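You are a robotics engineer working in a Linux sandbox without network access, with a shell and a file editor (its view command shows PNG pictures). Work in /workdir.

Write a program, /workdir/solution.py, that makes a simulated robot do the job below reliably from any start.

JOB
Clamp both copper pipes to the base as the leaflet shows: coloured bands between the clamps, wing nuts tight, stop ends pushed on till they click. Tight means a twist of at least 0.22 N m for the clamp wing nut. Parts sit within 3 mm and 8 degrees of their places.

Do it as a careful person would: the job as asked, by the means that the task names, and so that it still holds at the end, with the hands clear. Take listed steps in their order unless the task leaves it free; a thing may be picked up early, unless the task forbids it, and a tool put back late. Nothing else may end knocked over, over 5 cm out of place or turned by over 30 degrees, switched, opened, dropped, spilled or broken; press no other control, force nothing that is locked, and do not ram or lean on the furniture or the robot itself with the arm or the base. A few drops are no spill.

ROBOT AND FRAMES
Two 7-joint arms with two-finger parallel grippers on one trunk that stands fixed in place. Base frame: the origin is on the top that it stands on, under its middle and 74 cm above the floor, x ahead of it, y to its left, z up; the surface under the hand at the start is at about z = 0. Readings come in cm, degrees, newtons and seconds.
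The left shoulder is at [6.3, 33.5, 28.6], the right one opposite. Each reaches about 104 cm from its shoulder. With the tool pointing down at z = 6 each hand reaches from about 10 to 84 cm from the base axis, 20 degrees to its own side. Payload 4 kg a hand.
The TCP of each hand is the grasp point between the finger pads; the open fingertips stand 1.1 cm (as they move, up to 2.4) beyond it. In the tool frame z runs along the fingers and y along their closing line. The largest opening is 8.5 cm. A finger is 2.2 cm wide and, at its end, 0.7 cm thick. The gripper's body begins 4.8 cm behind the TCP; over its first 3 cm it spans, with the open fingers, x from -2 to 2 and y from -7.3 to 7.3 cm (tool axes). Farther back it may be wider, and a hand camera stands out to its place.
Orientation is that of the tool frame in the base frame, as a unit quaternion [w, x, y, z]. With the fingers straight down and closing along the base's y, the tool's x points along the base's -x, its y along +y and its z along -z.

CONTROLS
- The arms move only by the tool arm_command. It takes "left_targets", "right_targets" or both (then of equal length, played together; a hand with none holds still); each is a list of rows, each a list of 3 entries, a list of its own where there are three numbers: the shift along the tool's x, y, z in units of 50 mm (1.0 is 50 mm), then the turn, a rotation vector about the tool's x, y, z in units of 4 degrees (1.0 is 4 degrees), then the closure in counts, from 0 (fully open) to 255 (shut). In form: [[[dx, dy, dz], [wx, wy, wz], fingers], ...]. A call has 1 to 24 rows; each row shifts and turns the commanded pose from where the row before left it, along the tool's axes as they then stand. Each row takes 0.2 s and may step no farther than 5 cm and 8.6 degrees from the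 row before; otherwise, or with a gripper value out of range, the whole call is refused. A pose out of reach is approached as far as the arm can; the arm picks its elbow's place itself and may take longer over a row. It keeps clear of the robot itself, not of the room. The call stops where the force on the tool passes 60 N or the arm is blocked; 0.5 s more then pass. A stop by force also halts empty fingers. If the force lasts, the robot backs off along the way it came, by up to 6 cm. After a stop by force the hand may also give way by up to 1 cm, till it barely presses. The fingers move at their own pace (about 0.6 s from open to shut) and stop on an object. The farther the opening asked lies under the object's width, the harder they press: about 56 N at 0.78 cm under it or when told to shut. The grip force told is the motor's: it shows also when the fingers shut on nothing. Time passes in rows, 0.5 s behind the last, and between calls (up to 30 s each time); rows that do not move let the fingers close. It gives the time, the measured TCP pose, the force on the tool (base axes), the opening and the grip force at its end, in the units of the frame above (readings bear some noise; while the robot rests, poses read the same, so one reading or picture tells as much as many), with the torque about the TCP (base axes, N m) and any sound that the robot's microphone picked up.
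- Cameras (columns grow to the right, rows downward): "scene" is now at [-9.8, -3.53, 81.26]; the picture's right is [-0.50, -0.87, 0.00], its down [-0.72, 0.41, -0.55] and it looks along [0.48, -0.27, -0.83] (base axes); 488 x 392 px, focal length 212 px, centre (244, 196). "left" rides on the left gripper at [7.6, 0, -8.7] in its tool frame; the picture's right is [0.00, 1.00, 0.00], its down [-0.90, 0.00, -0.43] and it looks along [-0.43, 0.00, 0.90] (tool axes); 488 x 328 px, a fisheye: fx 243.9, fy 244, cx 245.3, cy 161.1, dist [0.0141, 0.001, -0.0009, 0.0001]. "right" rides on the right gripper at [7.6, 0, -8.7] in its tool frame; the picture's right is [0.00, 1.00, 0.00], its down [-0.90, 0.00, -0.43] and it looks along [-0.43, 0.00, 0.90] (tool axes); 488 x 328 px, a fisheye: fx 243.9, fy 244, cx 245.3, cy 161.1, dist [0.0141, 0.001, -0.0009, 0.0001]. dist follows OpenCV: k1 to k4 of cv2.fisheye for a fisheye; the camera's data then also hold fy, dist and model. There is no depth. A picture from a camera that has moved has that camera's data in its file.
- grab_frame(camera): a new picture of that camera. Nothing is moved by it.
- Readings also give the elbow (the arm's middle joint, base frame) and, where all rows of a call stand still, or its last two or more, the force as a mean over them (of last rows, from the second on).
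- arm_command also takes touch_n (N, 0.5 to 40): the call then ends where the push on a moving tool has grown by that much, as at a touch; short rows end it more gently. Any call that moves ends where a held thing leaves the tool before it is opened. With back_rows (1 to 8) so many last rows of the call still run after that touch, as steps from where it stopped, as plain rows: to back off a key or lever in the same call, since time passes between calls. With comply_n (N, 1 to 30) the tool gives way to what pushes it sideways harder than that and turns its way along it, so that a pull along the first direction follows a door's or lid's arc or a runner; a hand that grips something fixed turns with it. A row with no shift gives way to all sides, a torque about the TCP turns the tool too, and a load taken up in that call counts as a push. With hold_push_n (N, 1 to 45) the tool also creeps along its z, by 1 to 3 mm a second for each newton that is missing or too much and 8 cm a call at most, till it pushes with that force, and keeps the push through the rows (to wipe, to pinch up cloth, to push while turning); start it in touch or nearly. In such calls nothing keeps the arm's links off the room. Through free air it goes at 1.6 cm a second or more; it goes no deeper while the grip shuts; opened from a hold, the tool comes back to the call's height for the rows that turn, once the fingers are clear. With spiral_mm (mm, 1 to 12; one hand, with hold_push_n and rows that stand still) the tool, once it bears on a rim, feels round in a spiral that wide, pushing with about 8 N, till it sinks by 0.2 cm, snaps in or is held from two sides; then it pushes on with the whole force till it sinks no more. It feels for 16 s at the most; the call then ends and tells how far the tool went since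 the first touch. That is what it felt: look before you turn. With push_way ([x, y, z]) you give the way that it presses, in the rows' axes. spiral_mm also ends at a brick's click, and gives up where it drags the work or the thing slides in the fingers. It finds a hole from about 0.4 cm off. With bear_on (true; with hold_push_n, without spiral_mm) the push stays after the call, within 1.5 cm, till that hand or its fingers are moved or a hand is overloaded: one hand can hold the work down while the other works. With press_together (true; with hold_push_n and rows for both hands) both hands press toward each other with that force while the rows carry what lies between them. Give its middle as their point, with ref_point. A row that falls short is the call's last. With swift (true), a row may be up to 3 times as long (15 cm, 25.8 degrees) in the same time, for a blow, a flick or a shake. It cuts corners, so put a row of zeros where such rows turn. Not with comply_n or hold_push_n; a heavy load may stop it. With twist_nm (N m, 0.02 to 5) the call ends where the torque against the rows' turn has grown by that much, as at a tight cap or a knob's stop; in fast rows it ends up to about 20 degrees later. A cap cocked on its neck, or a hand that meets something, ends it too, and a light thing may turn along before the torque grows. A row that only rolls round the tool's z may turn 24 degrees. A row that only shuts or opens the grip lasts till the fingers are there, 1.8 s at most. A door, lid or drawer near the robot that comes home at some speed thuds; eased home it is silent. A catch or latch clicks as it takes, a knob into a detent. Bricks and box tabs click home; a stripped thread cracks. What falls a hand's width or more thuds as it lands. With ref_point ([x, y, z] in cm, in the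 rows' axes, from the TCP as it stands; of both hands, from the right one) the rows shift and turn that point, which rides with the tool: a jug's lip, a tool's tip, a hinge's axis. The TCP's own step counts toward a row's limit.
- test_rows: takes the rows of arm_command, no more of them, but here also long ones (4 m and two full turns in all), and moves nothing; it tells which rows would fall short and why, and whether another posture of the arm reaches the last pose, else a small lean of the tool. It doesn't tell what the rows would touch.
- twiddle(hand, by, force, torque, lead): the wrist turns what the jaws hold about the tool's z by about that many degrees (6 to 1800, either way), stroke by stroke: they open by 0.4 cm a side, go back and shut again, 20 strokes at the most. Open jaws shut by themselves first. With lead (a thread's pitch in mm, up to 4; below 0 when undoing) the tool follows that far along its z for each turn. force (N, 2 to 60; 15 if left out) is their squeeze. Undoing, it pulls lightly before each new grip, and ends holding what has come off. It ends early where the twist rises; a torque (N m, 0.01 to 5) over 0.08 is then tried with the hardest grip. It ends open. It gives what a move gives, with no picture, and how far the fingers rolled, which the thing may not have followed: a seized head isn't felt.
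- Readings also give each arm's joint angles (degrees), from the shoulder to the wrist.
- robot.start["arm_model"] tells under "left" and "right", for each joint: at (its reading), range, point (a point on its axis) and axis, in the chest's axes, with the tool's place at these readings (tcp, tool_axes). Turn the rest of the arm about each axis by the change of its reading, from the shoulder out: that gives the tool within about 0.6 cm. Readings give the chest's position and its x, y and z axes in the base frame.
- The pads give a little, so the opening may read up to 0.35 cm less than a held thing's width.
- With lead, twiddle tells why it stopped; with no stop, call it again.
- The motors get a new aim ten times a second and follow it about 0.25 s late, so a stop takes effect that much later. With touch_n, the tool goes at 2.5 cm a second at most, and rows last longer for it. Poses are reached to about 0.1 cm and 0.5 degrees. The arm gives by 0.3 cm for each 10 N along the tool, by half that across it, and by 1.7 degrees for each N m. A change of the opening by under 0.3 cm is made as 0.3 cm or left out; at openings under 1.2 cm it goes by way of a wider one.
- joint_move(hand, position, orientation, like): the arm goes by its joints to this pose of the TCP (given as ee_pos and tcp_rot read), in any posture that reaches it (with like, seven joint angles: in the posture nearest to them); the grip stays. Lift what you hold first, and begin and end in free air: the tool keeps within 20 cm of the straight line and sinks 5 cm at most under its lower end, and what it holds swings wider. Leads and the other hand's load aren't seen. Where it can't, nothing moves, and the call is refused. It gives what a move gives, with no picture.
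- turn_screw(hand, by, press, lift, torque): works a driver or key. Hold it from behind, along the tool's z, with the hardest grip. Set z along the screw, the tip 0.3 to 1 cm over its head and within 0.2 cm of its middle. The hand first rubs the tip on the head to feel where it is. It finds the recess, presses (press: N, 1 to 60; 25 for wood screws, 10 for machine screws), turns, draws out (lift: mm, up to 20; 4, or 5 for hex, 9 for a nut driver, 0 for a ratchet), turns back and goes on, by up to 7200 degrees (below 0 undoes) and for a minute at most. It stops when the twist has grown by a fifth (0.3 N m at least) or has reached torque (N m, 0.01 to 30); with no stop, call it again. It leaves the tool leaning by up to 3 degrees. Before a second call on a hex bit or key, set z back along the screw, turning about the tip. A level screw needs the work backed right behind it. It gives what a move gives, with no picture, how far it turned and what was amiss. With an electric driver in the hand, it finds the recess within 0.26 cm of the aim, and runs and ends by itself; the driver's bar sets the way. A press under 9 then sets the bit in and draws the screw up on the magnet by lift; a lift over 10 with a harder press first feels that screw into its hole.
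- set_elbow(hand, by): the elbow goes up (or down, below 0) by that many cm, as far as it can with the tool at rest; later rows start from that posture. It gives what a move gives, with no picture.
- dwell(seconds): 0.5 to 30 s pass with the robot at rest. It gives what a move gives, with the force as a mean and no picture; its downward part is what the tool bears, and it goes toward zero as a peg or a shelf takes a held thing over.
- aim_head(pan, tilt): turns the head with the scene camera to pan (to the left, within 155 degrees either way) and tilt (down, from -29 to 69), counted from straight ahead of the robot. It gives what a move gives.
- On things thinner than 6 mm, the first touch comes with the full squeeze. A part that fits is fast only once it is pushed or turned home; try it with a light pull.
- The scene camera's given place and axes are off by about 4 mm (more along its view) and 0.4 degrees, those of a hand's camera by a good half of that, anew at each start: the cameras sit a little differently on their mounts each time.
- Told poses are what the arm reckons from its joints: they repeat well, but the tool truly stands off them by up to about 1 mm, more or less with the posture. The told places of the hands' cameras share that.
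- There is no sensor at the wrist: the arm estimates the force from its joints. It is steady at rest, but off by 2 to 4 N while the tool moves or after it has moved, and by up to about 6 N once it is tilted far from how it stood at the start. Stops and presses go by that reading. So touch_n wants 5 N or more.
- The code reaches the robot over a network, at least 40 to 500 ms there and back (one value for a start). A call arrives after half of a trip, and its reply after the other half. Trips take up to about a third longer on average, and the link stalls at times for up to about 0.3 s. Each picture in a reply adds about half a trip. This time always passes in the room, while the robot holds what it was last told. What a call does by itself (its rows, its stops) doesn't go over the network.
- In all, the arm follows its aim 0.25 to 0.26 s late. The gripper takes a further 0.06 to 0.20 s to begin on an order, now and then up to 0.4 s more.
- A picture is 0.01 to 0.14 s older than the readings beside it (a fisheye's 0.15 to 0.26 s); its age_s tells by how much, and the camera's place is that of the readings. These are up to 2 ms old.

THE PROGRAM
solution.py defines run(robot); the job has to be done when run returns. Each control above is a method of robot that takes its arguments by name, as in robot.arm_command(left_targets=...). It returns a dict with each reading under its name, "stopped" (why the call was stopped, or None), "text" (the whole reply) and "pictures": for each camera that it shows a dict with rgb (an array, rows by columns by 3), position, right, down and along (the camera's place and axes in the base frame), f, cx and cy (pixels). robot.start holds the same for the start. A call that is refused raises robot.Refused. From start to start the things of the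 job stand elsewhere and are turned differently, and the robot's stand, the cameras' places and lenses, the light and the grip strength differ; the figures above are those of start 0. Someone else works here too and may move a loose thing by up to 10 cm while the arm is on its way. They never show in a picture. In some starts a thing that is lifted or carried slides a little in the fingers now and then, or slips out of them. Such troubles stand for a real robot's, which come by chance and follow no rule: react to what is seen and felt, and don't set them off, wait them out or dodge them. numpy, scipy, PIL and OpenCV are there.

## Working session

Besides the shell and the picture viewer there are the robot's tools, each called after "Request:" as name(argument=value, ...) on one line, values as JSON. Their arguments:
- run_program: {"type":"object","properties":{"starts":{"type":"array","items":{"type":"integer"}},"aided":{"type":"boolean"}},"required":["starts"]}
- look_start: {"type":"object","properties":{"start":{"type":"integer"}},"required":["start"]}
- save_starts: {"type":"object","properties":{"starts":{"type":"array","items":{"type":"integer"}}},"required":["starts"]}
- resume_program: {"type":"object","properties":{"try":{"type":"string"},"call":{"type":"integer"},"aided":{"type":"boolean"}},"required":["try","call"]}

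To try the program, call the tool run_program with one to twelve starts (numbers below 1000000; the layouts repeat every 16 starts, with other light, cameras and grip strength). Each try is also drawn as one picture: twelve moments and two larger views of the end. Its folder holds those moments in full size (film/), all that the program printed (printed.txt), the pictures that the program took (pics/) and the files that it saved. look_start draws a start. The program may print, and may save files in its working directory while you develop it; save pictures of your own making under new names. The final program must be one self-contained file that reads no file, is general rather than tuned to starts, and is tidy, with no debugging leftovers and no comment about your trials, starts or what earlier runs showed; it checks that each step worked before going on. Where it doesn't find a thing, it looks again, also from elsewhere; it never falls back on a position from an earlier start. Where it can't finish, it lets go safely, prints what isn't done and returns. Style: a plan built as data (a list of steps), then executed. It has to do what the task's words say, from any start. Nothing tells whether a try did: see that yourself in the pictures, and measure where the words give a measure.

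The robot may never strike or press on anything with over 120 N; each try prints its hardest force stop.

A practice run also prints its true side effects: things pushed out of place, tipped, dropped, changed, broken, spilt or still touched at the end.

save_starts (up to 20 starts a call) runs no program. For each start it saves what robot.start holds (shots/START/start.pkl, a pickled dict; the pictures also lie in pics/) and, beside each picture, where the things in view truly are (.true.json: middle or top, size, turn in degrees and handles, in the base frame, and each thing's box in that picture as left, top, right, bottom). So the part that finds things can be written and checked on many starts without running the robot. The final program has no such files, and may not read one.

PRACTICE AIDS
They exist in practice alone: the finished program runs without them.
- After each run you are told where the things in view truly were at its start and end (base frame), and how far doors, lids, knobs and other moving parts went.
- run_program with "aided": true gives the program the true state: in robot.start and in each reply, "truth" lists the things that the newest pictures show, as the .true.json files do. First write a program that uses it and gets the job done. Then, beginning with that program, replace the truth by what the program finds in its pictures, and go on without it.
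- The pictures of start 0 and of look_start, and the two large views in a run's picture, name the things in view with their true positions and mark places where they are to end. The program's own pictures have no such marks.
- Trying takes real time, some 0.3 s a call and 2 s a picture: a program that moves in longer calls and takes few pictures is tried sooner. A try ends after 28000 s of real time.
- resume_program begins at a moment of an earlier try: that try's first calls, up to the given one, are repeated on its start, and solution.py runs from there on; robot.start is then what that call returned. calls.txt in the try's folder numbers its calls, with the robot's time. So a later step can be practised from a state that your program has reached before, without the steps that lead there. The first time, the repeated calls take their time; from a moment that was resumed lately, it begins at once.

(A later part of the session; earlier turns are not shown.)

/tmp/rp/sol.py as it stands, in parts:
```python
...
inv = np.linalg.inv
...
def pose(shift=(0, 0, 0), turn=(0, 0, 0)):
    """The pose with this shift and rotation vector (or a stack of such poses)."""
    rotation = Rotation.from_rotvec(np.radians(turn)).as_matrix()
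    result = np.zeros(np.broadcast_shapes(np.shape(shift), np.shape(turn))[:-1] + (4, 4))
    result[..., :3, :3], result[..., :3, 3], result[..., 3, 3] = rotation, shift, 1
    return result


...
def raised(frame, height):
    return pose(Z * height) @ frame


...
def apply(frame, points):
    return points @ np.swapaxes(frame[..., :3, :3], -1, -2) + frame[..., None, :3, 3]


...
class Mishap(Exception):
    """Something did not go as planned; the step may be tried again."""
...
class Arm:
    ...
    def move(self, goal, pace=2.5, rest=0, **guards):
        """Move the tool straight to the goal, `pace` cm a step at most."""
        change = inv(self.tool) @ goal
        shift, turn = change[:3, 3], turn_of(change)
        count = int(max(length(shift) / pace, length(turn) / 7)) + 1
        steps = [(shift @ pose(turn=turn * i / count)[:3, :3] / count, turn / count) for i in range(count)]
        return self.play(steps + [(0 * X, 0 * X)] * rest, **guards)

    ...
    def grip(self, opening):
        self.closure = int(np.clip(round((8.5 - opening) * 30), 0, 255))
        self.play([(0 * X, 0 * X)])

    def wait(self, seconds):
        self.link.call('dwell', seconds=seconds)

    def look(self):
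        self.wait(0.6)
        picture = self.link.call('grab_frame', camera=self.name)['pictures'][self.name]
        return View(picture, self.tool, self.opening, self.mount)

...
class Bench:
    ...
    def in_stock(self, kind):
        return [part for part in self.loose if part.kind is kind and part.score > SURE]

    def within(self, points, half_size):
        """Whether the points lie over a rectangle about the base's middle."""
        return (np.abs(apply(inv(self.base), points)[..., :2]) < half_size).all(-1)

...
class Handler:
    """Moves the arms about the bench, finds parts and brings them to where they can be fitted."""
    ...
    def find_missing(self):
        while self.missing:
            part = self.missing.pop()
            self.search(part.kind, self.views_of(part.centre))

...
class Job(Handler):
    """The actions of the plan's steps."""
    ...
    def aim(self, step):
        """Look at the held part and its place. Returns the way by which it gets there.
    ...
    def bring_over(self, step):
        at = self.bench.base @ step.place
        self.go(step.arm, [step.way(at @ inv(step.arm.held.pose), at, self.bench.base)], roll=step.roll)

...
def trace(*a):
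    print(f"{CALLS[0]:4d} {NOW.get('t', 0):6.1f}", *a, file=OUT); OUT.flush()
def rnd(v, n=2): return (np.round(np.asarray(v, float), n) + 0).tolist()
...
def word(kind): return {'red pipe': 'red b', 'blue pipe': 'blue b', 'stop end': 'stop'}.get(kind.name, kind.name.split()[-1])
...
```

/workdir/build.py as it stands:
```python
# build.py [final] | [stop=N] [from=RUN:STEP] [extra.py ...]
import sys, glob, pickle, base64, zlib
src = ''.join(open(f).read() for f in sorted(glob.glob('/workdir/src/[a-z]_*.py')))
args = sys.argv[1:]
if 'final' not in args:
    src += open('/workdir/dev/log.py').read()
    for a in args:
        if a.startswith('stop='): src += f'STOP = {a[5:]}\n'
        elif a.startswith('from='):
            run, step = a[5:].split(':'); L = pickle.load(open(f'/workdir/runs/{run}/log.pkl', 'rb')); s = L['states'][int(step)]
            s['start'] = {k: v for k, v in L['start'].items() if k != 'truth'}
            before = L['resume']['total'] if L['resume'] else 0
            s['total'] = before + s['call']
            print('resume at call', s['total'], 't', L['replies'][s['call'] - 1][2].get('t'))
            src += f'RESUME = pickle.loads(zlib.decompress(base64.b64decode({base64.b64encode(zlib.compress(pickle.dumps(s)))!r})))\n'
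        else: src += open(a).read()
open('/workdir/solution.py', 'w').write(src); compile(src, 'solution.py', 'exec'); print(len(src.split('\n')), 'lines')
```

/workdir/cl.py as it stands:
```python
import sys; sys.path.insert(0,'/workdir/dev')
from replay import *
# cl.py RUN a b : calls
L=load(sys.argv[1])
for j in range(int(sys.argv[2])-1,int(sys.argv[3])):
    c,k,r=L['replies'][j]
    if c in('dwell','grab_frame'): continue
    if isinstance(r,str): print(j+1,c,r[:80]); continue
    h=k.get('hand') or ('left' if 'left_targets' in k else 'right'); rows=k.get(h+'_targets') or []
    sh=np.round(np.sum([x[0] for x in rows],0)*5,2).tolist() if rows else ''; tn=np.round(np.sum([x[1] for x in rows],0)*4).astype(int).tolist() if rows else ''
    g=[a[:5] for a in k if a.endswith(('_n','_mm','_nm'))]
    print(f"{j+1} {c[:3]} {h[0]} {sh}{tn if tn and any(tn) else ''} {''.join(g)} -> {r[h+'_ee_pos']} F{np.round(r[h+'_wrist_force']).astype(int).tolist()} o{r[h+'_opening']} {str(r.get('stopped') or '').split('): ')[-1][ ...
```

View /tmp/m.png

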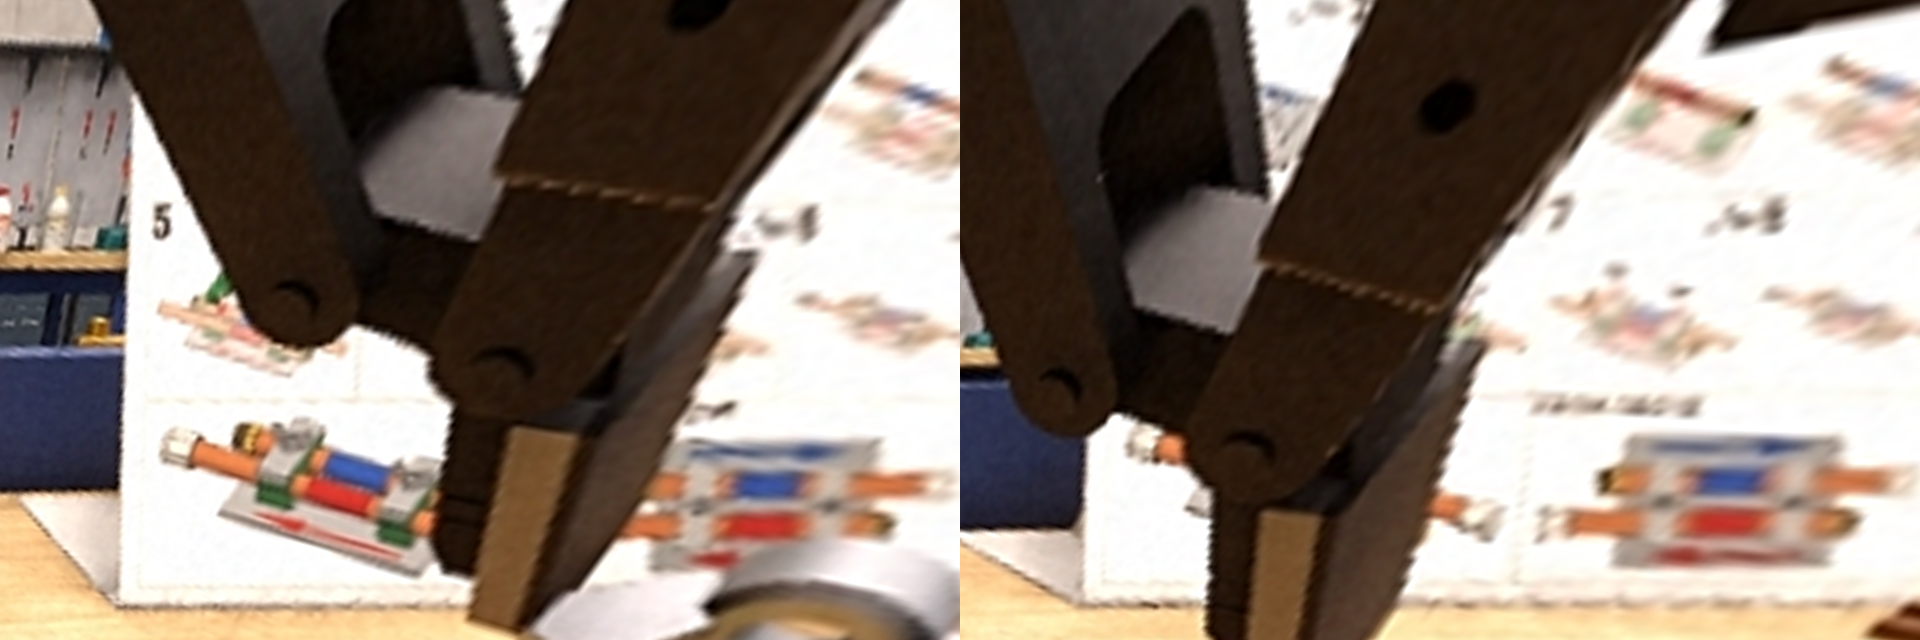

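```bash
cd /workdir; python3 cl.py 035_start106 400 420 | cut -c1-170; cat > dev/drop.py <<'E'

# experiment: let go of the part over the assembly, once per chosen step
_chance = np.random.default_rng()
_line_up = Job.line_up; DROPPED = set()
def dropping_line_up(self, step):
    arm = step.arm
    if step.text not in DROPPED and _chance.random() < DROP_RATE.get(step.kind.name, 0):
        DROPPED.add(step.text)
        self.bring_over(step)
        over, entry, tool = self.aim(step)
        off = _chance.normal(0, _chance.choice((0.1, 0.5, 2.0)), 3) * (1, 1, 0)
        arm.move(pose(off) @ raised(over, -_chance.uniform(0, 2)))
        arm.grip(min(8.5, arm.grasp.width + 0.6)); arm.wait(1.5); arm.lost = True
        arm.move(arm.tool @ pose(Z * -5)); arm.grip(8.5); arm.look()
        T = [t for t in NOW.get('truth') or [] if word(step.kind) in t['name'] and self.bench.within(np.array([t['centre']]), (14, 26)).all()]
        trace('  DROP', step.text, rnd(off, 1), [(rnd(apply(inv(self.bench.base), np.array([t['centre']]))[0], 1), t['yaw'], t['tilt']) for t in T])
        arm.move(arm.tool @ pose(Z * 5))
        raise Mishap('dropped on purpose')
    DROPPED.add(step.text)
    return _line_up(self, step)
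Job.line_up = dropping_line_up
DROP_RATE = {'clamp shell': 0.4, 'red pipe': 0.4, 'blue pipe': 0.4, 'cover plate': 0.6, 'wing nut': 0.8, 'stop end': 0.8}
MAX_FAILS = 9
_choose = Handler.choose
def quick_choose(self, step):
    if not self.bench.in_stock(step.kind):
        self.find_missing()
        if not self.bench.in_stock(step.kind): trace('GIVE UP lost'); raise SystemExit
    return _choose(self, step)
Handler.choose = quick_choose
E
python3 build.py dev/drop.py
```

```text
400 joi l   -> [27.97 61.97 29.99] F[-1 2 0] o8.52  
401 arm r [0 0 0.0]  -> [28.0 -61.99 29.98] F[2 0 0] o4.39  
402 joi r   -> [48.44 -40.71 20.93] F[1 -1 0] o4.39  
403 joi r   -> [46.37 -7.69 10.45] F[1 -2 1] o4.39  
406 arm r [-1.66 -0.09 4.43][0 0 -1]  -> [44.75 -7.25 6.06] F[1 -1 2] o4.39  
407 arm r [0.03 0.03 3.5] touch -> [44.74 -7.3 2.53] F[0 -1 4] o4.39  
408 arm r [0.03 -0.01 -0.03]  -> [44.79 -7.28 2.57] F[0 -1 1] o4.39  
409 arm r [0 0 0.0]  -> [44.8 -7.31 2.57] F[0 -2 1] o3.0  
410 arm r [3.32 1.42 -0.12]  -> [47.78 -9.35 2.68] F[-1 0 2] o3.0  
411 arm r [0.06 -0.01 -9.9]  -> [47.68 -9.37 12.64] F[-1 -1 0] o3.0  
414 joi r   -> [31.97 4.18 12.51] F[1 -1 -1] o3.0  
415 joi r   -> [12.93 9.09 12.5] F[2 0 0] o3.0  
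416 arm r [-0.08 -0.08 7.97]  -> [12.89 9.04 4.53] F[1 -1 2] o2.08 the held thing left the t 
417 arm l [0 0 -0.1] touch -> [28.0 61.98 30.09] F[0 1 0] o8.52  
418 arm r [0 0 0.0]  -> [12.9 9.04 4.52] F[1 -1 2] o3.28  
419 arm r [0.06 0.04 -5.99] touch -> [12.93 8.95 10.52] F[0 0 -2] o3.28  
420 arm r [0.03 0.02 -3.49] touch -> [12.94 8.94 14.08] F[0 -1 -2] o3.28  
2094 lines
```

```bash
cd /workdir; ls; wc -l src/*.py; cat build.py; cat dev/drop.py
```

```text
build.py
cl.py
crop.py
dev
e1.py
ed.py
mont.py
pic.py
pics
runs
shots
sm.sh
solution.py
src
start0
tr.py
up.py
v
   76 src/a_geometry.py
  242 src/b_shapes.py
  169 src/c_view.py
  199 src/d_find.py
  341 src/e_arm.py
  119 src/f_bench.py
  395 src/g_handle.py
  422 src/h_job.py
 1963 total
# build.py [final] | [stop=N] [from=RUN:STEP] [extra.py ...]
import sys, glob, pickle, base64, zlib
src = ''.join(open(f).read() for f in sorted(glob.glob('/workdir/src/[a-z]_*.py')))
args = sys.argv[1:]
if 'final' not in args:
    src += open('/workdir/dev/log.py').read()
    for a in args:
        if a.startswith('stop='): src += f'STOP = {a[5:]}\n'
        elif a.startswith('from='):
            run, step = a[5:].split(':'); L = pickle.load(open(f'/workdir/runs/{run}/log.pkl', 'rb')); s = L['states'][int(step)]
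            s['start'] = {k: v for k, v in L['start'].items() if k != 'truth'}
            before = L['resume']['total'] if L['resume'] else 0
            s['total'] = before + s['call']
            print('resume at call', s['total'], 't', L['replies'][s['call'] - 1][2].get('t'))
            src += f'RESUME = pickle.loads(zlib.decompress(base64.b64decode({base64.b64encode(zlib.compress(pickle.dumps(s)))!r})))\n'
        else: src += open(a).read()
open('/workdir/solution.py', 'w').write(src); compile(src, 'solution.py', 'exec'); print(len(src.split('\n')), 'lines')

# experiment: let go of the part over the assembly, once per chosen step
_chance = np.random.default_rng()
_line_up = Job.line_up; DROPPED = set()
def dropping_line_up(self, step):
    arm = step.arm
    if step.text not in DROPPED and _chance.random() < DROP_RATE.get(step.kind.name, 0):
        DROPPED.add(step.text)
        self.bring_over(step)
        over, entry, tool = self.aim(step)
        off = _chance.normal(0, _chance.choice((0.1, 0.5, 2.0)), 3) * (1, 1, 0)
        arm.move(pose(off) @ raised(over, -_chance.uniform(0, 2)))
        arm.grip(min(8.5, arm.grasp.width + 0.6)); arm.wait(1.5); arm.lost = True
        arm.move(arm.tool @ pose(Z * -5)); arm.grip(8.5); arm.look()
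        T = [t for t in NOW.get('truth') or [] if word(step.kind) in t['name'] and self.bench.within(np.array([t['centre']]), (14, 26)).all()]
        trace('  DROP', step.text, rnd(off, 1), [(rnd(apply(inv(self.bench.base), np.array([t['centre']]))[0], 1), t['yaw'], t['tilt']) for t in T])
        arm.move(arm.tool @ pose(Z * 5))
        raise Mishap('dropped on purpose')
    DROPPED.add(step.text)
    return _line_up(self, step)
Job.line_up = dropping_line_up
DROP_RATE = {'clamp shell': 0.4, 'red pipe': 0.4, 'blue pipe': 0.4, 'cover plate': 0.6, 'wing nut': 0.8, 'stop end': 0.8}
MAX_FAILS = 9
_choose = Handler.choose
def quick_choose(self, step):
    if not self.bench.in_stock(step.kind):
        self.find_missing()
        if not self.bench.in_stock(step.kind): trace('GIVE UP lost'); raise SystemExit
    return _choose(self, step)
Handler.choose = quick_choose
```

```bash
cd /workdir; python3 build.py final; cat src/a_geometry.py src/b_shapes.py
```

```text
1964 lines
"""Clamp two copper pipes to their base as the leaflet shows.

The hand cameras find the parts and measure them against shape models. The job is a
list of steps (make_plan); each step fetches a part, fits it and checks the result.
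Lengths are in cm, angles in degrees, forces in N; poses are 4 x 4 matrices.
"""
import contextlib
import itertools
from dataclasses import dataclass

import cv2
import numpy as np
from scipy import ndimage
from scipy.spatial import ConvexHull, Delaunay, cKDTree
from scipy.spatial.distance import cdist
from scipy.spatial.transform import Rotation


# ---------------------------------------------------------------- geometry

X, Y, Z = np.eye(3)
inv = np.linalg.inv


def length(vectors):
    return np.linalg.norm(vectors, axis=-1)


def unit(vectors):
    vectors = np.asarray(vectors, float)
    return vectors / (length(vectors)[..., None] + 1e-12)


def wrap(angle, period=360.0):
    return (angle + period / 2) % period - period / 2


def pose(shift=(0, 0, 0), turn=(0, 0, 0)):
    """The pose with this shift and rotation vector (or a stack of such poses)."""
    rotation = Rotation.from_rotvec(np.radians(turn)).as_matrix()
    result = np.zeros(np.broadcast_shapes(np.shape(shift), np.shape(turn))[:-1] + (4, 4))
    result[..., :3, :3], result[..., :3, 3], result[..., 3, 3] = rotation, shift, 1
    return result


def turned(x=0.0, y=0.0, z=0.0):
    return pose(turn=(x, y, z))


def raised(frame, height):
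    return pose(Z * height) @ frame


def turn_of(frame):
    return np.degrees(Rotation.from_matrix(frame[..., :3, :3]).as_rotvec())


def levelled(frame):
    """The level pose on the table under this one."""
    return pose(frame[:3, 3] * (1, 1, 0), Z * np.degrees(np.arctan2(frame[1, 0], frame[0, 0])))


def apply(frame, points):
    return points @ np.swapaxes(frame[..., :3, :3], -1, -2) + frame[..., None, :3, 3]


def apart(first, second):
    """Distance and angle between two poses."""
    return length(first[..., :3, 3] - second[..., :3, 3]), length(turn_of(inv(first) @ second))


def grid(*axes):
    return np.array(list(itertools.product(*axes)), float)


DOWN, REVERSED = turned(y=180), turned(z=180)


# ---------------------------------------------------------------- shapes of the things

WOOD, GREY, GREEN, RED, BLUE, COPPER, BRASS, DARK = range(8)


class Convex:
    """The hull of outlines (corners, height) stacked along an axis. `axes` names their two axes, then that one."""

    numbers = itertools.count(1)

    def __init__(self, layers, tone, axes='xyz'):
        corners = np.array([(*corner, height) for outline, height in layers for corner in outline])
        planes = np.unique(ConvexHull(corners).equations.round(5), axis=0)
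        faces = np.array([next(self.numbers) for _ in planes])
        if len(layers[0][0]) > 8:
            sides = np.abs(planes[:, 2]) < 0.9
            faces[sides] = faces[sides][0]
        order = [axes.index(axis) for axis in 'xyz']
        self.corners, self.normals, self.offsets = corners[:, order], planes[:, order], planes[:, 3]
        self.faces = faces * 8 + tone

    def span(self, origin, rays):
        """Nearness (1 / distance) and face where each ray enters, and where it leaves."""
        gap = self.normals @ origin + self.offsets
        scaled = -self.normals / np.where(np.abs(gap) < 1e-6, -1e-6, gap)[:, None]
        outside, rows = gap >= 1e-6, np.arange(len(rays))
        if not outside.any():
            return np.zeros((4, len(rays)), int)
        front, rear = rays @ scaled[outside].T, rays @ scaled[~outside].T
        first, last = front.argmin(1), rear.argmax(1)
        return front[rows, first], self.faces[outside][first], rear[rows, last], self.faces[~outside][last]


def prism(outline, low, high, tone, axes='xyz'):
    return Convex([(outline, low), (outline, high)], tone, axes)


def circle(radius, centre=(0, 0), sides=20):
    angles = (np.arange(sides) + 0.5) * 2 * np.pi / sides
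    return np.stack([np.cos(angles), np.sin(angles)], 1) * radius / np.cos(np.pi / sides) + centre


def block(x, y, low, high, tone):
    return prism(grid((-x, x), (-y, y)), low, high, tone)


class Shape:
    """A union of solids, each a convex body followed by those that are cut out of it."""

    def __init__(self, *solids):
        self.solids = solids
        self.corners = np.vstack([solid[0].corners for solid in solids])
        self.low, self.high = self.corners.min(0), self.corners.max(0)

    def cast(self, origin, rays):
        """Nearness and face of the first hit of each ray; both are 0 for a miss."""
        nearness, faces = np.zeros(len(rays)), np.zeros(len(rays), int)
        for body, *cuts in self.solids:
            near, face, far, _ = body.span(origin, rays)
            rows = np.flatnonzero(near > np.maximum(far, 0))
            near, face = near[rows], face[rows]
            for enter, _, leave, wall in [cut.span(origin, rays[rows]) for cut in cuts] * 2:
                hollow = (enter >= near) & (near > leave)
                near, face = np.where(hollow, leave, near), np.where(hollow, wall, face)
            hit = near > np.maximum(far[rows], nearness[rows])
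            nearness[rows[hit]], faces[rows[hit]] = near[hit], face[hit]
        return nearness, faces


STUD_Y, STUD_TOP, BASE_TOP = 6.0, 5.6, 0.8
GROOVE_X, PIPE_Z = 1.85, 2.62
BARE_END, BRASS_END = 16.4, 12.2


def arrow(side, tone):
    shaft = grid((4.51, 4.99), (-2.4, 7.5))
    head = np.array([(3.95, -2.4), (5.55, -2.4), (4.75, -7.45)])
    return [[prism(side * outline, BASE_TOP - 0.01, BASE_TOP + 0.004, tone)] for outline in (shaft, head)]


def wing(side):
    outline = np.array([(0.7, 0.15), (1.15, 0.25), (1.9, 1.05), (1.95, 1.85), (1.55, 2.2), (1.1, 1.95), (0.65, 0.9)])
    return [prism(outline * (side, 1), -0.15, 0.15, GREY, 'yzx')]


def pipe_shape(band):
    """The origin is the middle of the band; x runs to the bare end."""
    pieces = [(1.1, 3, BARE_END, COPPER), (1.12, -3, 3, band), (1.1, -9.9, -3, COPPER),
              (1.38, -10.8, -9.9, BRASS), (1.25, -BRASS_END, -10.8, BRASS)]
    return Shape(*[[prism(circle(radius), low, high, tone, 'yzx')] for radius, low, high, tone in pieces])


BASE_SHAPE = Shape([block(5.74, 9.93, 0, BASE_TOP, GREY)], *arrow(1, BLUE), *arrow(-1, RED),
                   *[[prism(circle(0.4, (0, y)), BASE_TOP, STUD_TOP, GREY)] for y in (-STUD_Y, STUD_Y)])
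SHELL_SHAPE = Shape([block(1.5, 3.35, -0.9, 0.9, GREEN), prism(circle(0.475), -1, 1, DARK),
                     *[prism(circle(1.13, (y, 0.95)), -2, 2, GREEN, 'yzx') for y in (-GROOVE_X, GROOVE_X)]])
PLATE_SHAPE = Shape([block(1.5, 3.75, -0.5, 0.5, GREY), block(2, 3.45, -1, 0.2, GREY), prism(circle(0.5), -1, 1, GREY)])
NUT_SHAPE = Shape([Convex([(circle(0.8), 0), (circle(0.7), 1)], GREY), prism(circle(0.43), -1, 2, GREY)], wing(1), wing(-1))
SOCKET = [Convex([(circle(r, sides=8), x) for r, x in layers], GREY, 'yzx')
          for layers in (((1.29, -1.6), (1.06, -1.28)), ((1.06, -1.6), (1.06, 0.8)))]
CAP_SHAPE = Shape([Convex([(circle(r, sides=8), x) for r, x in ((1.55, -1.4), (1.55, 1.2), (1.33, 1.4))], GREY, 'yzx'), *SOCKET],
                  [prism(circle(1.5), -1.5, -1.4, GREY, 'yzx'), *SOCKET])

COLUMNS = ((4.9, (6, 33), 34), (4.9, (6, -33), 34), (5.6, (0, 0), 9))
TRUNK_SHAPE = Shape(*[[prism(circle(radius, centre), 0, height, GREY)] for radius, centre, height in COLUMNS],
                    [prism(grid((-6, 8), (-3, 3)), 6, 13, DARK)])


def tip_reach(opening):
    """How far the fingertips stand beyond the TCP."""
    return float(np.interp(opening, (0, 1.8, 3.5, 5.2, 7.0, 8.5), (2.43, 2.43, 2.33, 2.05, 1.6, 1.1)))


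def gripper_shape(opening):
    """What the gripper hides from its own camera, in the tool frame."""
    y, z = opening / 2, tip_reach(opening) - 0.15
    finger = np.array([(y - 0.03, z), (y + 0.85, z), (y + 1.6, z - 3.4), (y - 0.03, z - 4)])
    links = np.array([(y, z - 4.1), (y + 3.3, z - 4.4), (4.2 + y / 2, -8), (0.6, -8)])
    return Shape([block(2.6, 4.2, -12, -5.9, DARK)],
                 *[[prism(outline * (side, 1), -half, half, DARK, 'yzx')]
                   for outline, half in ((finger, 1.1), (links, 1.9)) for side in (-1, 1)])


# ---------------------------------------------------------------- kinds of parts

@dataclass(eq=False)
class Grasp:
    """A tool pose in a part's frame and the width between the fingers."""
    tool: np.ndarray
    width: float
    penalty: float
    final: bool


def grasps(rest, width, centre, depth, leans=(0, -15, 15, -30, 30, -45, 45), floor=0.2, final=30, penalty=0):
    """Grasps from above, closing along y, on a part that lies on the table at the pose `rest`.

    The fingertips reach `depth` past `centre` but stay `floor` over the table. Up to a lean of
    `final` degrees the part can be fitted with them.
    """
    found = []
    for lean, half_turn in itertools.product(leans, (0, 180)):
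        tool = pose(centre) @ turned(y=lean) @ DOWN @ turned(z=half_turn)
        reach = min(depth, (centre[2] - floor - abs(tool[2, 0])) / -tool[2, 2])
        tool = inv(rest) @ tool @ pose(Z * (reach - tip_reach(width)))
        found.append(Grasp(tool, width, penalty + 0.8 * abs(lean), abs(lean) <= final))
    return found


@dataclass(eq=False)
class Kind:
    """How a kind of part looks, lies on the table and is held.

    `tipping` lists further poses in which it may be let go, each with the rest that it then tips into.
    """
    name: str
    shape: Shape
    tone: int
    area: tuple
    rests: list
    symmetries: list
    grasps: list
    tipping: tuple = ()


@dataclass(eq=False)
class Part:
    kind: Kind
    pose: np.ndarray
    score: float = 1.0

    @property
    def centre(self):
        return self.pose[:3, 3]

    @property
    def corners(self):
        return apply(self.pose, self.kind.shape.corners)

    def nearest_rest(self):
        """The way to lie on the table that takes the least turning."""
        ups = [(self.pose @ symmetry)[2, :3] for symmetry in self.kind.symmetries]
        return min(self.kind.rests[::-1], key=lambda rest: length(rest[2, :3] - ups).min())

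    def spheres(self):
        """A row of spheres (x, y, z, radius) that hold the part."""
        low, high = self.kind.shape.low, self.kind.shape.high
        along = np.eye(3)[np.argmax(high - low)] * (high - low)
        centres = (low + high) / 2 + np.linspace(-0.45, 0.45, int(length(along) / 2.5) + 1)[:, None] * along
        return [(*centre, length(high - low - along) / 2) for centre in apply(self.pose, centres)]


def lying(shape, *turns):
    """Poses in which the shape, turned by each of these rotation vectors, stands on the table."""
    return [raised(frame, -apply(frame, shape.corners)[:, 2].min()) for frame in pose(turn=turns)]


HALF_TURN = [np.eye(4), REVERSED]


def slab_kind(name, shape, tone, area):
    """Shells and plates: held by their ends, or by their sides to be moved or turned over."""
    rests = lying(shape, (0, 0, 0), (0, 180, 0), (0, 90, 0))
    width, span, _ = shape.high - shape.low
    holds = []
    for rest in rests:
        holds += grasps(rest, span, rest[:3, 3], 0.55)
    for rest in rests[:2]:
        holds += grasps(turned(z=90) @ rest, width, rest[:3, 3], 0.4, (0, -25, 25), final=-1, penalty=10)
    return Kind(name, shape, tone, area, rests, HALF_TURN, holds)


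def pipe_kind(name, band):
    rests = [pose(Z * 1.9), pose(Z * 1.2)]
    return Kind(name, pipe_shape(band), band, (5, 22), rests, [np.eye(4)], grasps(rests[0], 2.2, Z * 1.9, 0.55, (0, -15, 15)))


def nut_kind():
    """A nut that lies on its side is stood up first: taken at a lean by the fingers' corners and turned."""
    upright, fallen, leaning = lying(NUT_SHAPE, (0, 0, 0), (0, 113, 0), (0, 20, 0))
    wings = apply(fallen, np.array([[0, 0, 1.45]]))[0]
    holds = grasps(upright, 3.9, Z * 1.45, 0.95, (0, -15, 15), final=0)
    holds += grasps(fallen, 3.9, wings, 0.4, (0, -15, 15), floor=0.1, final=-1)
    holds += grasps(fallen, 3.9, wings + (-0.56, 0, 0.47), 0.3, (40,), floor=0.12, final=-1)
    return Kind('wing nut', NUT_SHAPE, GREY, (1.2, 9), [upright, fallen], HALF_TURN, holds, ((leaning, upright),))


def cap_kind():
    rests = lying(CAP_SHAPE, (0, 0, 0), (0, 90, 0), (0, -90, 0))
    holds = [hold for rest in rests for hold in grasps(rest, 3.05, rest[:3, 3], 1.0, final=15)]
    return Kind('stop end', CAP_SHAPE, GREY, (6, 19), rests, [turned(x=45 * i) for i in range(8)], holds)


BASE = Kind('base', BASE_SHAPE, GREY, (170, 330), [np.eye(4)], [np.eye(4)], [])
SHELL = slab_kind('clamp shell', SHELL_SHAPE, GREEN, (7, 34))
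PLATE = slab_kind('cover plate', PLATE_SHAPE, GREY, (4, 36))
RED_PIPE, BLUE_PIPE = pipe_kind('red pipe', RED), pipe_kind('blue pipe', BLUE)
PIPES = (RED_PIPE, BLUE_PIPE)
NUT, CAP = nut_kind(), cap_kind()
LOOSE_KINDS = (SHELL, PLATE, RED_PIPE, BLUE_PIPE, NUT, CAP)
```

```bash
cd /workdir; cat src/c_view.py src/d_find.py
```

```text
# ---------------------------------------------------------------- pictures and model fitting

def sample(image, pixels):
    flat = pixels.reshape(-1, pixels.shape[-2], 2).astype(np.float32)
    values = cv2.remap(image, flat[..., 0], flat[..., 1], cv2.INTER_CUBIC)
    return values.reshape(pixels.shape[:-1] + image.shape[2:])


class View:
    """A picture of a hand's fisheye camera. `mount` corrects the camera's told pose."""

    def __init__(self, picture, tool, opening, mount):
        self.rgb = picture['rgb'].astype(np.float32)
        self.size = np.array(self.rgb.shape[1::-1])
        self.focal = np.array([picture['f'], picture['fy']])
        self.centre = np.array([picture['cx'], picture['cy']])
        self.warp = [*picture['dist'][::-1], 1]
        axes = np.transpose([picture['right'], picture['down'], picture['along']])
        self.told = pose(picture['position'], turn_of(axes))
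        self.camera = self.told @ mount
        self.tool = tool
        self.gripper = (gripper_shape(opening), tool)

    def project(self, points, camera=None):
        local = apply(inv(self.camera if camera is None else camera), points)
        radius = length(local[..., :2]) + 1e-9
        angle = np.arctan2(radius, local[..., 2])
        scale = angle * np.polyval(self.warp, angle ** 2) / radius
        return local[..., :2] * scale[..., None] * self.focal + self.centre

    def rays(self, pixels):
        flat = (pixels - self.centre) / self.focal
        radius = angle = length(flat) + 1e-9
        for _ in range(3):
            angle = radius / np.polyval(self.warp, angle ** 2)
        local = np.concatenate([flat * (np.sin(angle) / radius)[..., None], np.cos(angle)[..., None]], -1)
        return local @ self.camera[:3, :3].T

    def on_level(self, pixels, height):
        """Where the pixels' rays meet a level plane."""
        rays, eye = self.rays(pixels), self.camera[:3, 3]
        return eye + rays * ((height - eye[2]) / np.minimum(rays[..., 2], -1e-3))[..., None]

    def inside(self, pixels, border=4):
        """Whether the pixels lie in the picture and short of its black corners."""
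        in_frame = ((pixels >= border) & (pixels < self.size - border)).all(-1)
        return in_frame & (length((pixels - self.centre) / self.focal) < 1.04)

    def cast(self, rays, things):
        """Nearness, face and index of the first of the things (shape, pose) that each ray meets."""
        hits = [shape.cast(inv(frame)[:3] @ self.camera[:, 3], rays @ frame[:3, :3]) for shape, frame in things]
        nearness, faces = (np.array(values) for values in zip(*hits))
        first, rows = nearness.argmax(0), np.arange(len(rays))
        return nearness[first, rows], faces[first, rows], first

    def window(self, pixels, count, margin=3):
        """A grid of at most about `count` pixels over the given ones, and its spacing."""
        low = np.clip(pixels.min(0) - margin, 0, self.size - 3)
        high = np.clip(pixels.max(0) + margin, low + 2, self.size - 1)
        step = max(0.7, np.sqrt(np.prod(high - low) / count))
        return np.stack(np.meshgrid(*(np.arange(a, b, step) for a, b in zip(low, high))), -1), step


class Outline:
    """The edges that a shape at a pose shows in a view: points of the shape and their normals in the picture."""

    def __init__(self, view, shape, frame, others=()):
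        self.view = view
        things = [(shape, frame), view.gripper, *others]

        def probe(pixels):
            nearness, faces, first = view.cast(view.rays(pixels), things)
            return nearness, np.where(first == 0, faces, -1)

        window, step = view.window(view.project(apply(frame, shape.corners)), 9000)
        labels = probe(window.reshape(-1, 2))[1].reshape(window.shape[:2])
        across, down = labels[:, :-1] != labels[:, 1:], labels[:-1] != labels[1:]
        ends = np.array([np.vstack([window[:, :-1][across], window[:-1][down]]),
                         np.vstack([window[:, 1:][across], window[1:][down]])])
        first = np.r_[labels[:, :-1][across], labels[:-1][down]]
        rows = np.arange(len(first))
        for _ in range(5):
            middle = ends.mean(0)
            ends[(probe(middle)[1] != first).astype(int), rows] = middle
        nearness, labels = (values.reshape(2, -1) for values in probe(ends.reshape(-1, 2)))
        front = nearness.argmax(0)
        pixels = ends.mean(0)
        keep = (labels[front, rows] > 0) & view.inside(pixels)
        pixels, nearness, labels = pixels[keep], nearness.max(0)[keep], np.sort(labels, 0)[:, keep]

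        # An edge's direction is that in which its neighbours between the same two faces lie.
        near = cKDTree(np.c_[pixels, labels.T * 100]).query_ball_point(np.c_[pixels, labels.T * 100], 2.6 * step)
        places = pixels @ (1, 1j)
        spokes = [(places[group] - place) ** 2 for group, place in zip(near, places)]
        heading = np.array([spoke.sum() / (np.abs(spoke).sum() + 1e-9) for spoke in spokes])
        keep = np.flatnonzero(np.abs(heading) > 0.8)
        stride = 1 + len(keep) // 400
        keep = keep[np.argsort(places[keep])][::stride]
        self.spacing = step * stride
        angle = np.angle(heading[keep]) / 2
        self.normals = np.stack([-np.sin(angle), np.cos(angle)], 1)
        self.points = apply(inv(frame), view.camera[:3, 3] + view.rays(pixels[keep]) / nearness[keep, None])

    def project(self, frame, camera=None):
        return self.view.project(apply(frame, self.points), camera)

    def contrast(self, pixels, image, width=0.6):
        return length(sample(image, pixels + width * self.normals) - sample(image, pixels - width * self.normals))

    def strength(self, frames, blur=1.0):
        """How much edge the picture shows along the outline, for each of a stack of poses."""
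        contrast = self.contrast(self.project(frames), cv2.GaussianBlur(self.view.rgb, (0, 0), blur), blur)
        return (contrast ** 2 / (contrast ** 2 + 25 ** 2)).mean(-1)

    def seek(self, pixels, reach):
        """The picture's edges within reach of the pixels along the normals, and which were found."""
        offsets = np.arange(-reach - 0.25, reach + 0.3, 0.25)
        lines = pixels + offsets[:, None, None] * self.normals
        along = self.normals[:, ::-1] * (1, -1)
        contrast = sum(self.contrast(lines + side * along, self.view.rgb) for side in (-0.8, 0, 0.8)) / 3
        before, at, after = contrast[:-2], contrast[1:-1], contrast[2:]
        merit = at * (at >= before) * (at > after) * np.exp(-0.5 * (offsets[1:-1, None] / reach) ** 2)
        best = merit.argmax(0), np.arange(len(pixels))
        bend = np.minimum(before[best] - 2 * at[best] + after[best], -1e-6)
        shift = offsets[1:-1][best[0]] + np.clip(0.125 * (before[best] - after[best]) / bend, -0.25, 0.25)
        return pixels + shift[:, None] * self.normals, merit[best] > 7

    def support(self, frame):
        """The share of the outline that has an edge of the picture right on it."""
        return self.seek(self.project(frame), 1.0)[1].sum() / max(len(self.points), 1)


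def nudged(frame, change, axes=np.eye(4)):
    """The pose after a shift and a turn about its own origin, both given in `axes`."""
    change = np.asarray(change, float)
    origin = pose(frame[:3, 3], turn_of(axes))
    return origin @ pose(change[..., :3], change[..., 3:6]) @ inv(origin) @ frame


def fit(outlines, frame, spread, axes=np.eye(4), reaches=(3, 2, 1.5)):
    """Lay outlines onto their pictures' edges.

    Returns the change of the pose (see nudged) and of the cameras' mount, six numbers each;
    `spread` tells how large each may be expected to be.
    """
    spread = np.r_[spread, np.zeros(12 - len(spread))]
    free = np.flatnonzero(spread)
    change = np.zeros(12)

    def project(values):
        mount = pose(values[6:9], values[9:])
        return [outline.project(nudged(frame, values, axes), outline.view.camera @ mount) for outline in outlines]

    normals = np.vstack([outline.normals for outline in outlines])
    for reach in reaches:
        pixels = project(change)
        edges, found = map(np.concatenate, zip(*[o.seek(p, reach) for o, p in zip(outlines, pixels)]))
        pixels = np.vstack(pixels)
        slopes = np.array([((np.vstack(project(change + 0.01 * np.eye(12)[i])) - pixels) * normals).sum(1) * 100
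                           for i in free]).T
        miss, step = ((edges - pixels) * normals).sum(1), np.zeros(len(free))
        for _ in range(8):
            weights = found / (1 + ((miss - slopes @ step) / (0.25 * reach)) ** 2)
            matrix = (slopes.T * weights) @ slopes + np.diag(spread[free] ** -2.0)
            step = np.linalg.solve(matrix, (slopes.T * weights) @ miss - change[free] / spread[free] ** 2)
        change[free] += step
    return change


# ---------------------------------------------------------------- finding parts

def tones_of(rgb):
    """Each pixel's tone, judged against the table's wood around it: the warmest of what is light in the picture."""
    red, green, blue = np.moveaxis(cv2.GaussianBlur(rgb, (0, 0), 0.6) + 4, -1, 0)
    traits = np.stack([(red - blue) / (red + blue), (red - green) / (red + green), np.log(red + green)], -1)
    wood = ((traits > (0.12, 0.01, 5)) & (traits < (0.45, 0.16, 7))).all(-1)
    if wood.any():
        wood &= traits[..., 2] >= np.percentile(traits[wood, 2], 80) - 0.3
        wood &= traits[..., 0] >= np.percentile(traits[wood, 0], 85)
    for _ in range(3):
        usual = np.median(traits[wood], 0) if wood.any() else np.zeros(3)
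        wood = (np.abs(traits - usual) < (0.08, 0.04, 0.4)).all(-1)
    weighted = cv2.blur(np.dstack([traits * wood[..., None], wood]).astype(np.float32), (55, 55))
    local = (weighted[..., :3] + 0.02 * usual) / (weighted[..., 3:] + 0.02)
    warmer, redder, lighter = np.moveaxis(traits - local, -1, 0)
    glare = (red > 250) & (traits[..., 0] > 0.4 * usual[0])
    tones = np.full(red.shape, WOOD, np.uint8)
    tones[(warmer + 0.17 * np.minimum(lighter, 0) < -0.09) & ~glare] = GREY
    tones[(redder > 0.08) & (warmer > 0.08)] = COPPER
    tones[(warmer > 0.2) & (redder < 0.07)] = BRASS
    tones[(lighter < -1.2) & (tones != COPPER)] = DARK
    tones[(green > 1.15 * red) & (green > 1.12 * blue)] = GREEN
    tones[(blue > 1.5 * red) & (blue > 1.15 * green)] = BLUE
    tones[(red > 1.9 * green) & (green < 1.4 * blue)] = RED
    return tones


def tone_credit():
    """What a pixel counts, by the tone expected (row) and the tone seen (column)."""
    credit = 0.5 + 0.5 * np.eye(8)
    credit[DARK] = credit[:, DARK] = credit[RED, COPPER] = 1
    credit[RED, (GREY, BLUE, DARK)] = credit[BLUE, (GREY, RED, COPPER, DARK)] = -0.5
    credit[WOOD] = credit[:, WOOD] = 0
    return credit


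CREDIT = tone_credit()
ON_TABLE = (0.3, 0.3, 0.02, 0.2, 0.2, 6)


def grown(mask, pixels):
    size = 2 * int(round(pixels)) + 1
    return cv2.dilate(mask.astype(np.uint8), cv2.getStructuringElement(cv2.MORPH_ELLIPSE, (size, size))) > 0


class Finder:
    """Recognises parts that lie on the table in a view. `known` things (shape, pose) are masked out."""

    def __init__(self, view, known=()):
        self.view, self.known = view, list(known)
        self.tones = tones_of(view.rgb)
        rows, columns = np.indices(self.tones.shape)
        self.pixels = np.stack([columns, rows], -1).astype(float)
        coarse = self.pixels[1::3, 1::3]
        hidden = view.cast(view.rays(coarse.reshape(-1, 2)), [view.gripper, *known])[1].reshape(coarse.shape[:2]) > 0
        hidden = cv2.resize(hidden.astype(np.uint8), tuple(view.size), interpolation=cv2.INTER_NEAREST)
        self.seen = view.inside(self.pixels, 1) & ~grown(hidden, 2)

    def blobs(self, tone):
        """Patches of a tone: their mask, place and area on the table."""
        mask = self.tones == tone
        if tone == GREY:
            mask = (mask | (self.tones == DARK)) & ~grown((self.tones == GREEN) | (self.tones == BLUE), 2)
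        mask &= self.seen
        labels, _ = ndimage.label(ndimage.binary_fill_holes(grown(mask, 1)), np.ones((3, 3)))
        for label in np.flatnonzero(np.bincount(labels[mask], minlength=1) > 20):
            blob = ndimage.binary_fill_holes((labels == label) & mask)
            middle = self.pixels[blob].mean(0)
            place, right, below = self.view.on_level(middle + [(0, 0), (1, 0), (0, 1)], 1.0)
            yield blob, place, blob.sum() * length(np.cross(right - place, below - place))

    def parts(self, kinds, near, within):
        """The parts of these kinds that lie within a distance of a place."""
        found = []
        for tone in {kind.tone for kind in kinds}:
            for blob, place, area in self.blobs(tone):
                if length(place[:2] - near[:2]) < within:
                    steepness = unit(self.view.camera[:3, 3] - place)[2]
                    guesses = [guess for kind in kinds if kind.tone == tone and kind.area[0] < area < kind.area[1] / steepness
                               for guess in self.guesses(kind, blob)]
                    found += self.best(guesses, blob)
        return found

    def overlap(self, kind, frame, blob, pixels):
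        """How well the silhouette covers the blob (0 to 1), the share of it in sight and the pixels of its own tone."""
        tones = self.view.cast(self.view.rays(pixels), [(kind.shape, frame)])[1] % 8
        at = tuple(np.round(pixels[:, ::-1]).astype(int).T)
        seen, shown = self.seen[at], tones != WOOD
        match = CREDIT[tones, self.tones[at]][seen].sum() / max((seen & (shown | blob[at])).sum(), 1)
        return match, seen[shown].sum() / max(shown.sum(), 1), pixels[seen & (tones == kind.tone)]

    def guesses(self, kind, blob):
        """For each way to lie and each heading: the part laid over the blob."""
        view, middle = self.view, self.pixels[blob].mean(0)
        ground = view.on_level(self.pixels[blob], 1.0)[:, :2]
        axis = np.linalg.eigh(np.cov(ground.T))[1][:, 1]
        step = 90 if kind.shape.high[:2].max() > 8 else 15
        headings = np.degrees(np.arctan2(axis[1], axis[0])) + np.arange(0, 360, step)
        for rest, heading in itertools.product(kind.rests, headings):
            level = apply(rest, kind.shape.corners)[:, 2].mean()
            frame = pose(view.on_level(middle, level) * (1, 1, 0), Z * heading) @ rest
            for _ in range(2):
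                corners = np.vstack([view.project(apply(frame, kind.shape.corners)), self.pixels[blob][::7]])
                match, _, own = self.overlap(kind, frame, blob, view.window(corners, 90 * step / 2)[0].reshape(-1, 2))
                if len(own):
                    frame = pose(view.on_level(middle, level) - view.on_level(own.mean(0), level)) @ frame
            yield Part(kind, frame, match)

    def best(self, guesses, blob):
        """Fit the likeliest guesses to the edges; returns a list of the best, or an empty one."""
        tried, rated = [], []
        guesses = sorted(guesses, key=lambda guess: -guess.score)
        for guess in guesses:
            if guess.score < max(0.35, guesses[0].score - 0.15) or len(tried) == 8:
                break
            if any(other.kind is guess.kind and apart(other.pose, guess.pose @ symmetry)[1] < 25
                   and abs(other.centre[2] - guess.centre[2]) < 0.3 for other in tried for symmetry in guess.kind.symmetries):
                continue
            tried.append(guess)
            rated.append(self.rate(guess, blob))
        merit, part = max(rated, key=lambda pair: pair[0], default=(0, None))
        return [part] if merit > 0 else []

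    def rate(self, guess, blob):
        view, shape, frame = self.view, guess.kind.shape, guess.pose
        for reaches in ((3, 2), (1.5, 1.5)):
            outline = Outline(view, shape, frame, self.known)
            if len(outline.points) < 12:
                return 0, guess
            frame = nudged(frame, fit([outline], frame, ON_TABLE, reaches=reaches), np.eye(4))
        corners = np.vstack([view.project(apply(frame, shape.corners)), self.pixels[blob][::7]])
        pixels = view.window(corners, 5000, 6)[0].reshape(-1, 2)
        match, in_sight, _ = self.overlap(guess.kind, frame, blob, pixels)
        at = tuple(np.round(pixels[:, ::-1]).astype(int).T)
        wood = (self.tones[at] == WOOD)[self.seen[at]].mean()
        if match < 0.38 or in_sight < 0.6 or wood < 0.2:
            return 0, guess
        edges = (outline.strength(frame, 0.6) - 0.3) * len(outline.points) * outline.spacing / np.sqrt(blob.sum())
        score = in_sight * (match + outline.support(frame)) / 2
        if guess.kind is CAP and facing(view, frame) < 0:
            frame = frame @ REVERSED
        return match + 0.06 * edges, Part(guess.kind, frame, score)


def facing(view, frame):
    """1 if the end in sight bears out a stop end's pose, -1 if it is the other end, 0 if neither is in sight."""
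    eye = apply(inv(frame), view.camera[None, :3, 3])[0]
    end, across = np.sign(eye[0]), np.linspace(-1.2, 1.2, 25)
    if unit(eye - 1.42 * end * X)[0] * end < 0.2:
        return 0
    spots = grid([1.42 * end], across, across)
    spots = spots[length(spots[:, 1:] * (1, 1.35)) < 1.21]
    light = np.log(np.maximum(sample(view.rgb, view.project(apply(frame, spots))).sum(-1), 0) + 10)
    terms = np.c_[spots, spots[:, 2] ** 2]
    plain = np.std(light - terms @ np.linalg.lstsq(terms, light, rcond=None)[0]) < 0.06
    return end if plain else -end


def tone_match(view, shape, frame, others):
    """How well the picture's tones bear out a shape at a pose, where the other things don't hide it (0 to 1)."""
    pixels = view.window(view.project(apply(frame, shape.corners)), 3000)[0].reshape(-1, 2)
    _, faces, first = view.cast(view.rays(pixels), [(shape, frame), view.gripper, *others])
    own = (first == 0) & (faces > 0) & view.inside(pixels)
    seen = tones_of(view.rgb)[tuple(np.round(pixels[own, ::-1]).astype(int).T)]
    return (seen == faces[own] % 8).sum() / max((seen != DARK).sum(), 50)


def track(view, shape, frame, ranges, spread, others=(), axes=None):
    """Find a shape near a pose by its edges. Returns its pose and the share of its outline that is borne out.

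    `ranges` holds, for the three shifts and the three turns (in `axes`, else the shape's own),
    how far to search to either side and in what steps.
    """
    axes = frame if axes is None else axes
    steps = [np.arange(-round(far / step), round(far / step) + 1) * step for far, step in ranges]
    shifts = pose(grid(*steps[:3]) @ axes[:3, :3].T)
    scale = view.focal[0] / length(frame[:3, 3] - view.camera[:3, 3])
    blur = max(1.0, 0.5 * scale * max(step * (far > 0) for far, step in ranges[:3]))

    def scanned(turn):
        tilted = nudged(frame, (0, 0, 0, *turn), axes)
        outline = Outline(view, shape, tilted, others)
        merit = outline.strength(shifts @ tilted, blur) if len(outline.points) >= 20 else np.zeros(1)
        return merit.max(), shifts[merit.argmax()] @ tilted

    def refined(guess):
        for reaches in ((2 * blur + 2, blur + 1.5), (2, 1.5), (1.5, 1.5)):
            outline = Outline(view, shape, guess, others)
            if len(outline.points) < 20:
                return guess, 0.0
            guess = nudged(guess, fit([outline], guess, spread, axes, reaches), axes)
        return guess, outline.support(guess)

    scans = sorted(map(scanned, grid(*steps[3:])), key=lambda scan: -scan[0])
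    results = [refined(guess) for guess in [frame] + [guess for _, guess in scans[:3]]]
    return max(results, key=lambda result: result[1] - np.dot(apart(result[0], frame), (0.01, 0.001)))
```

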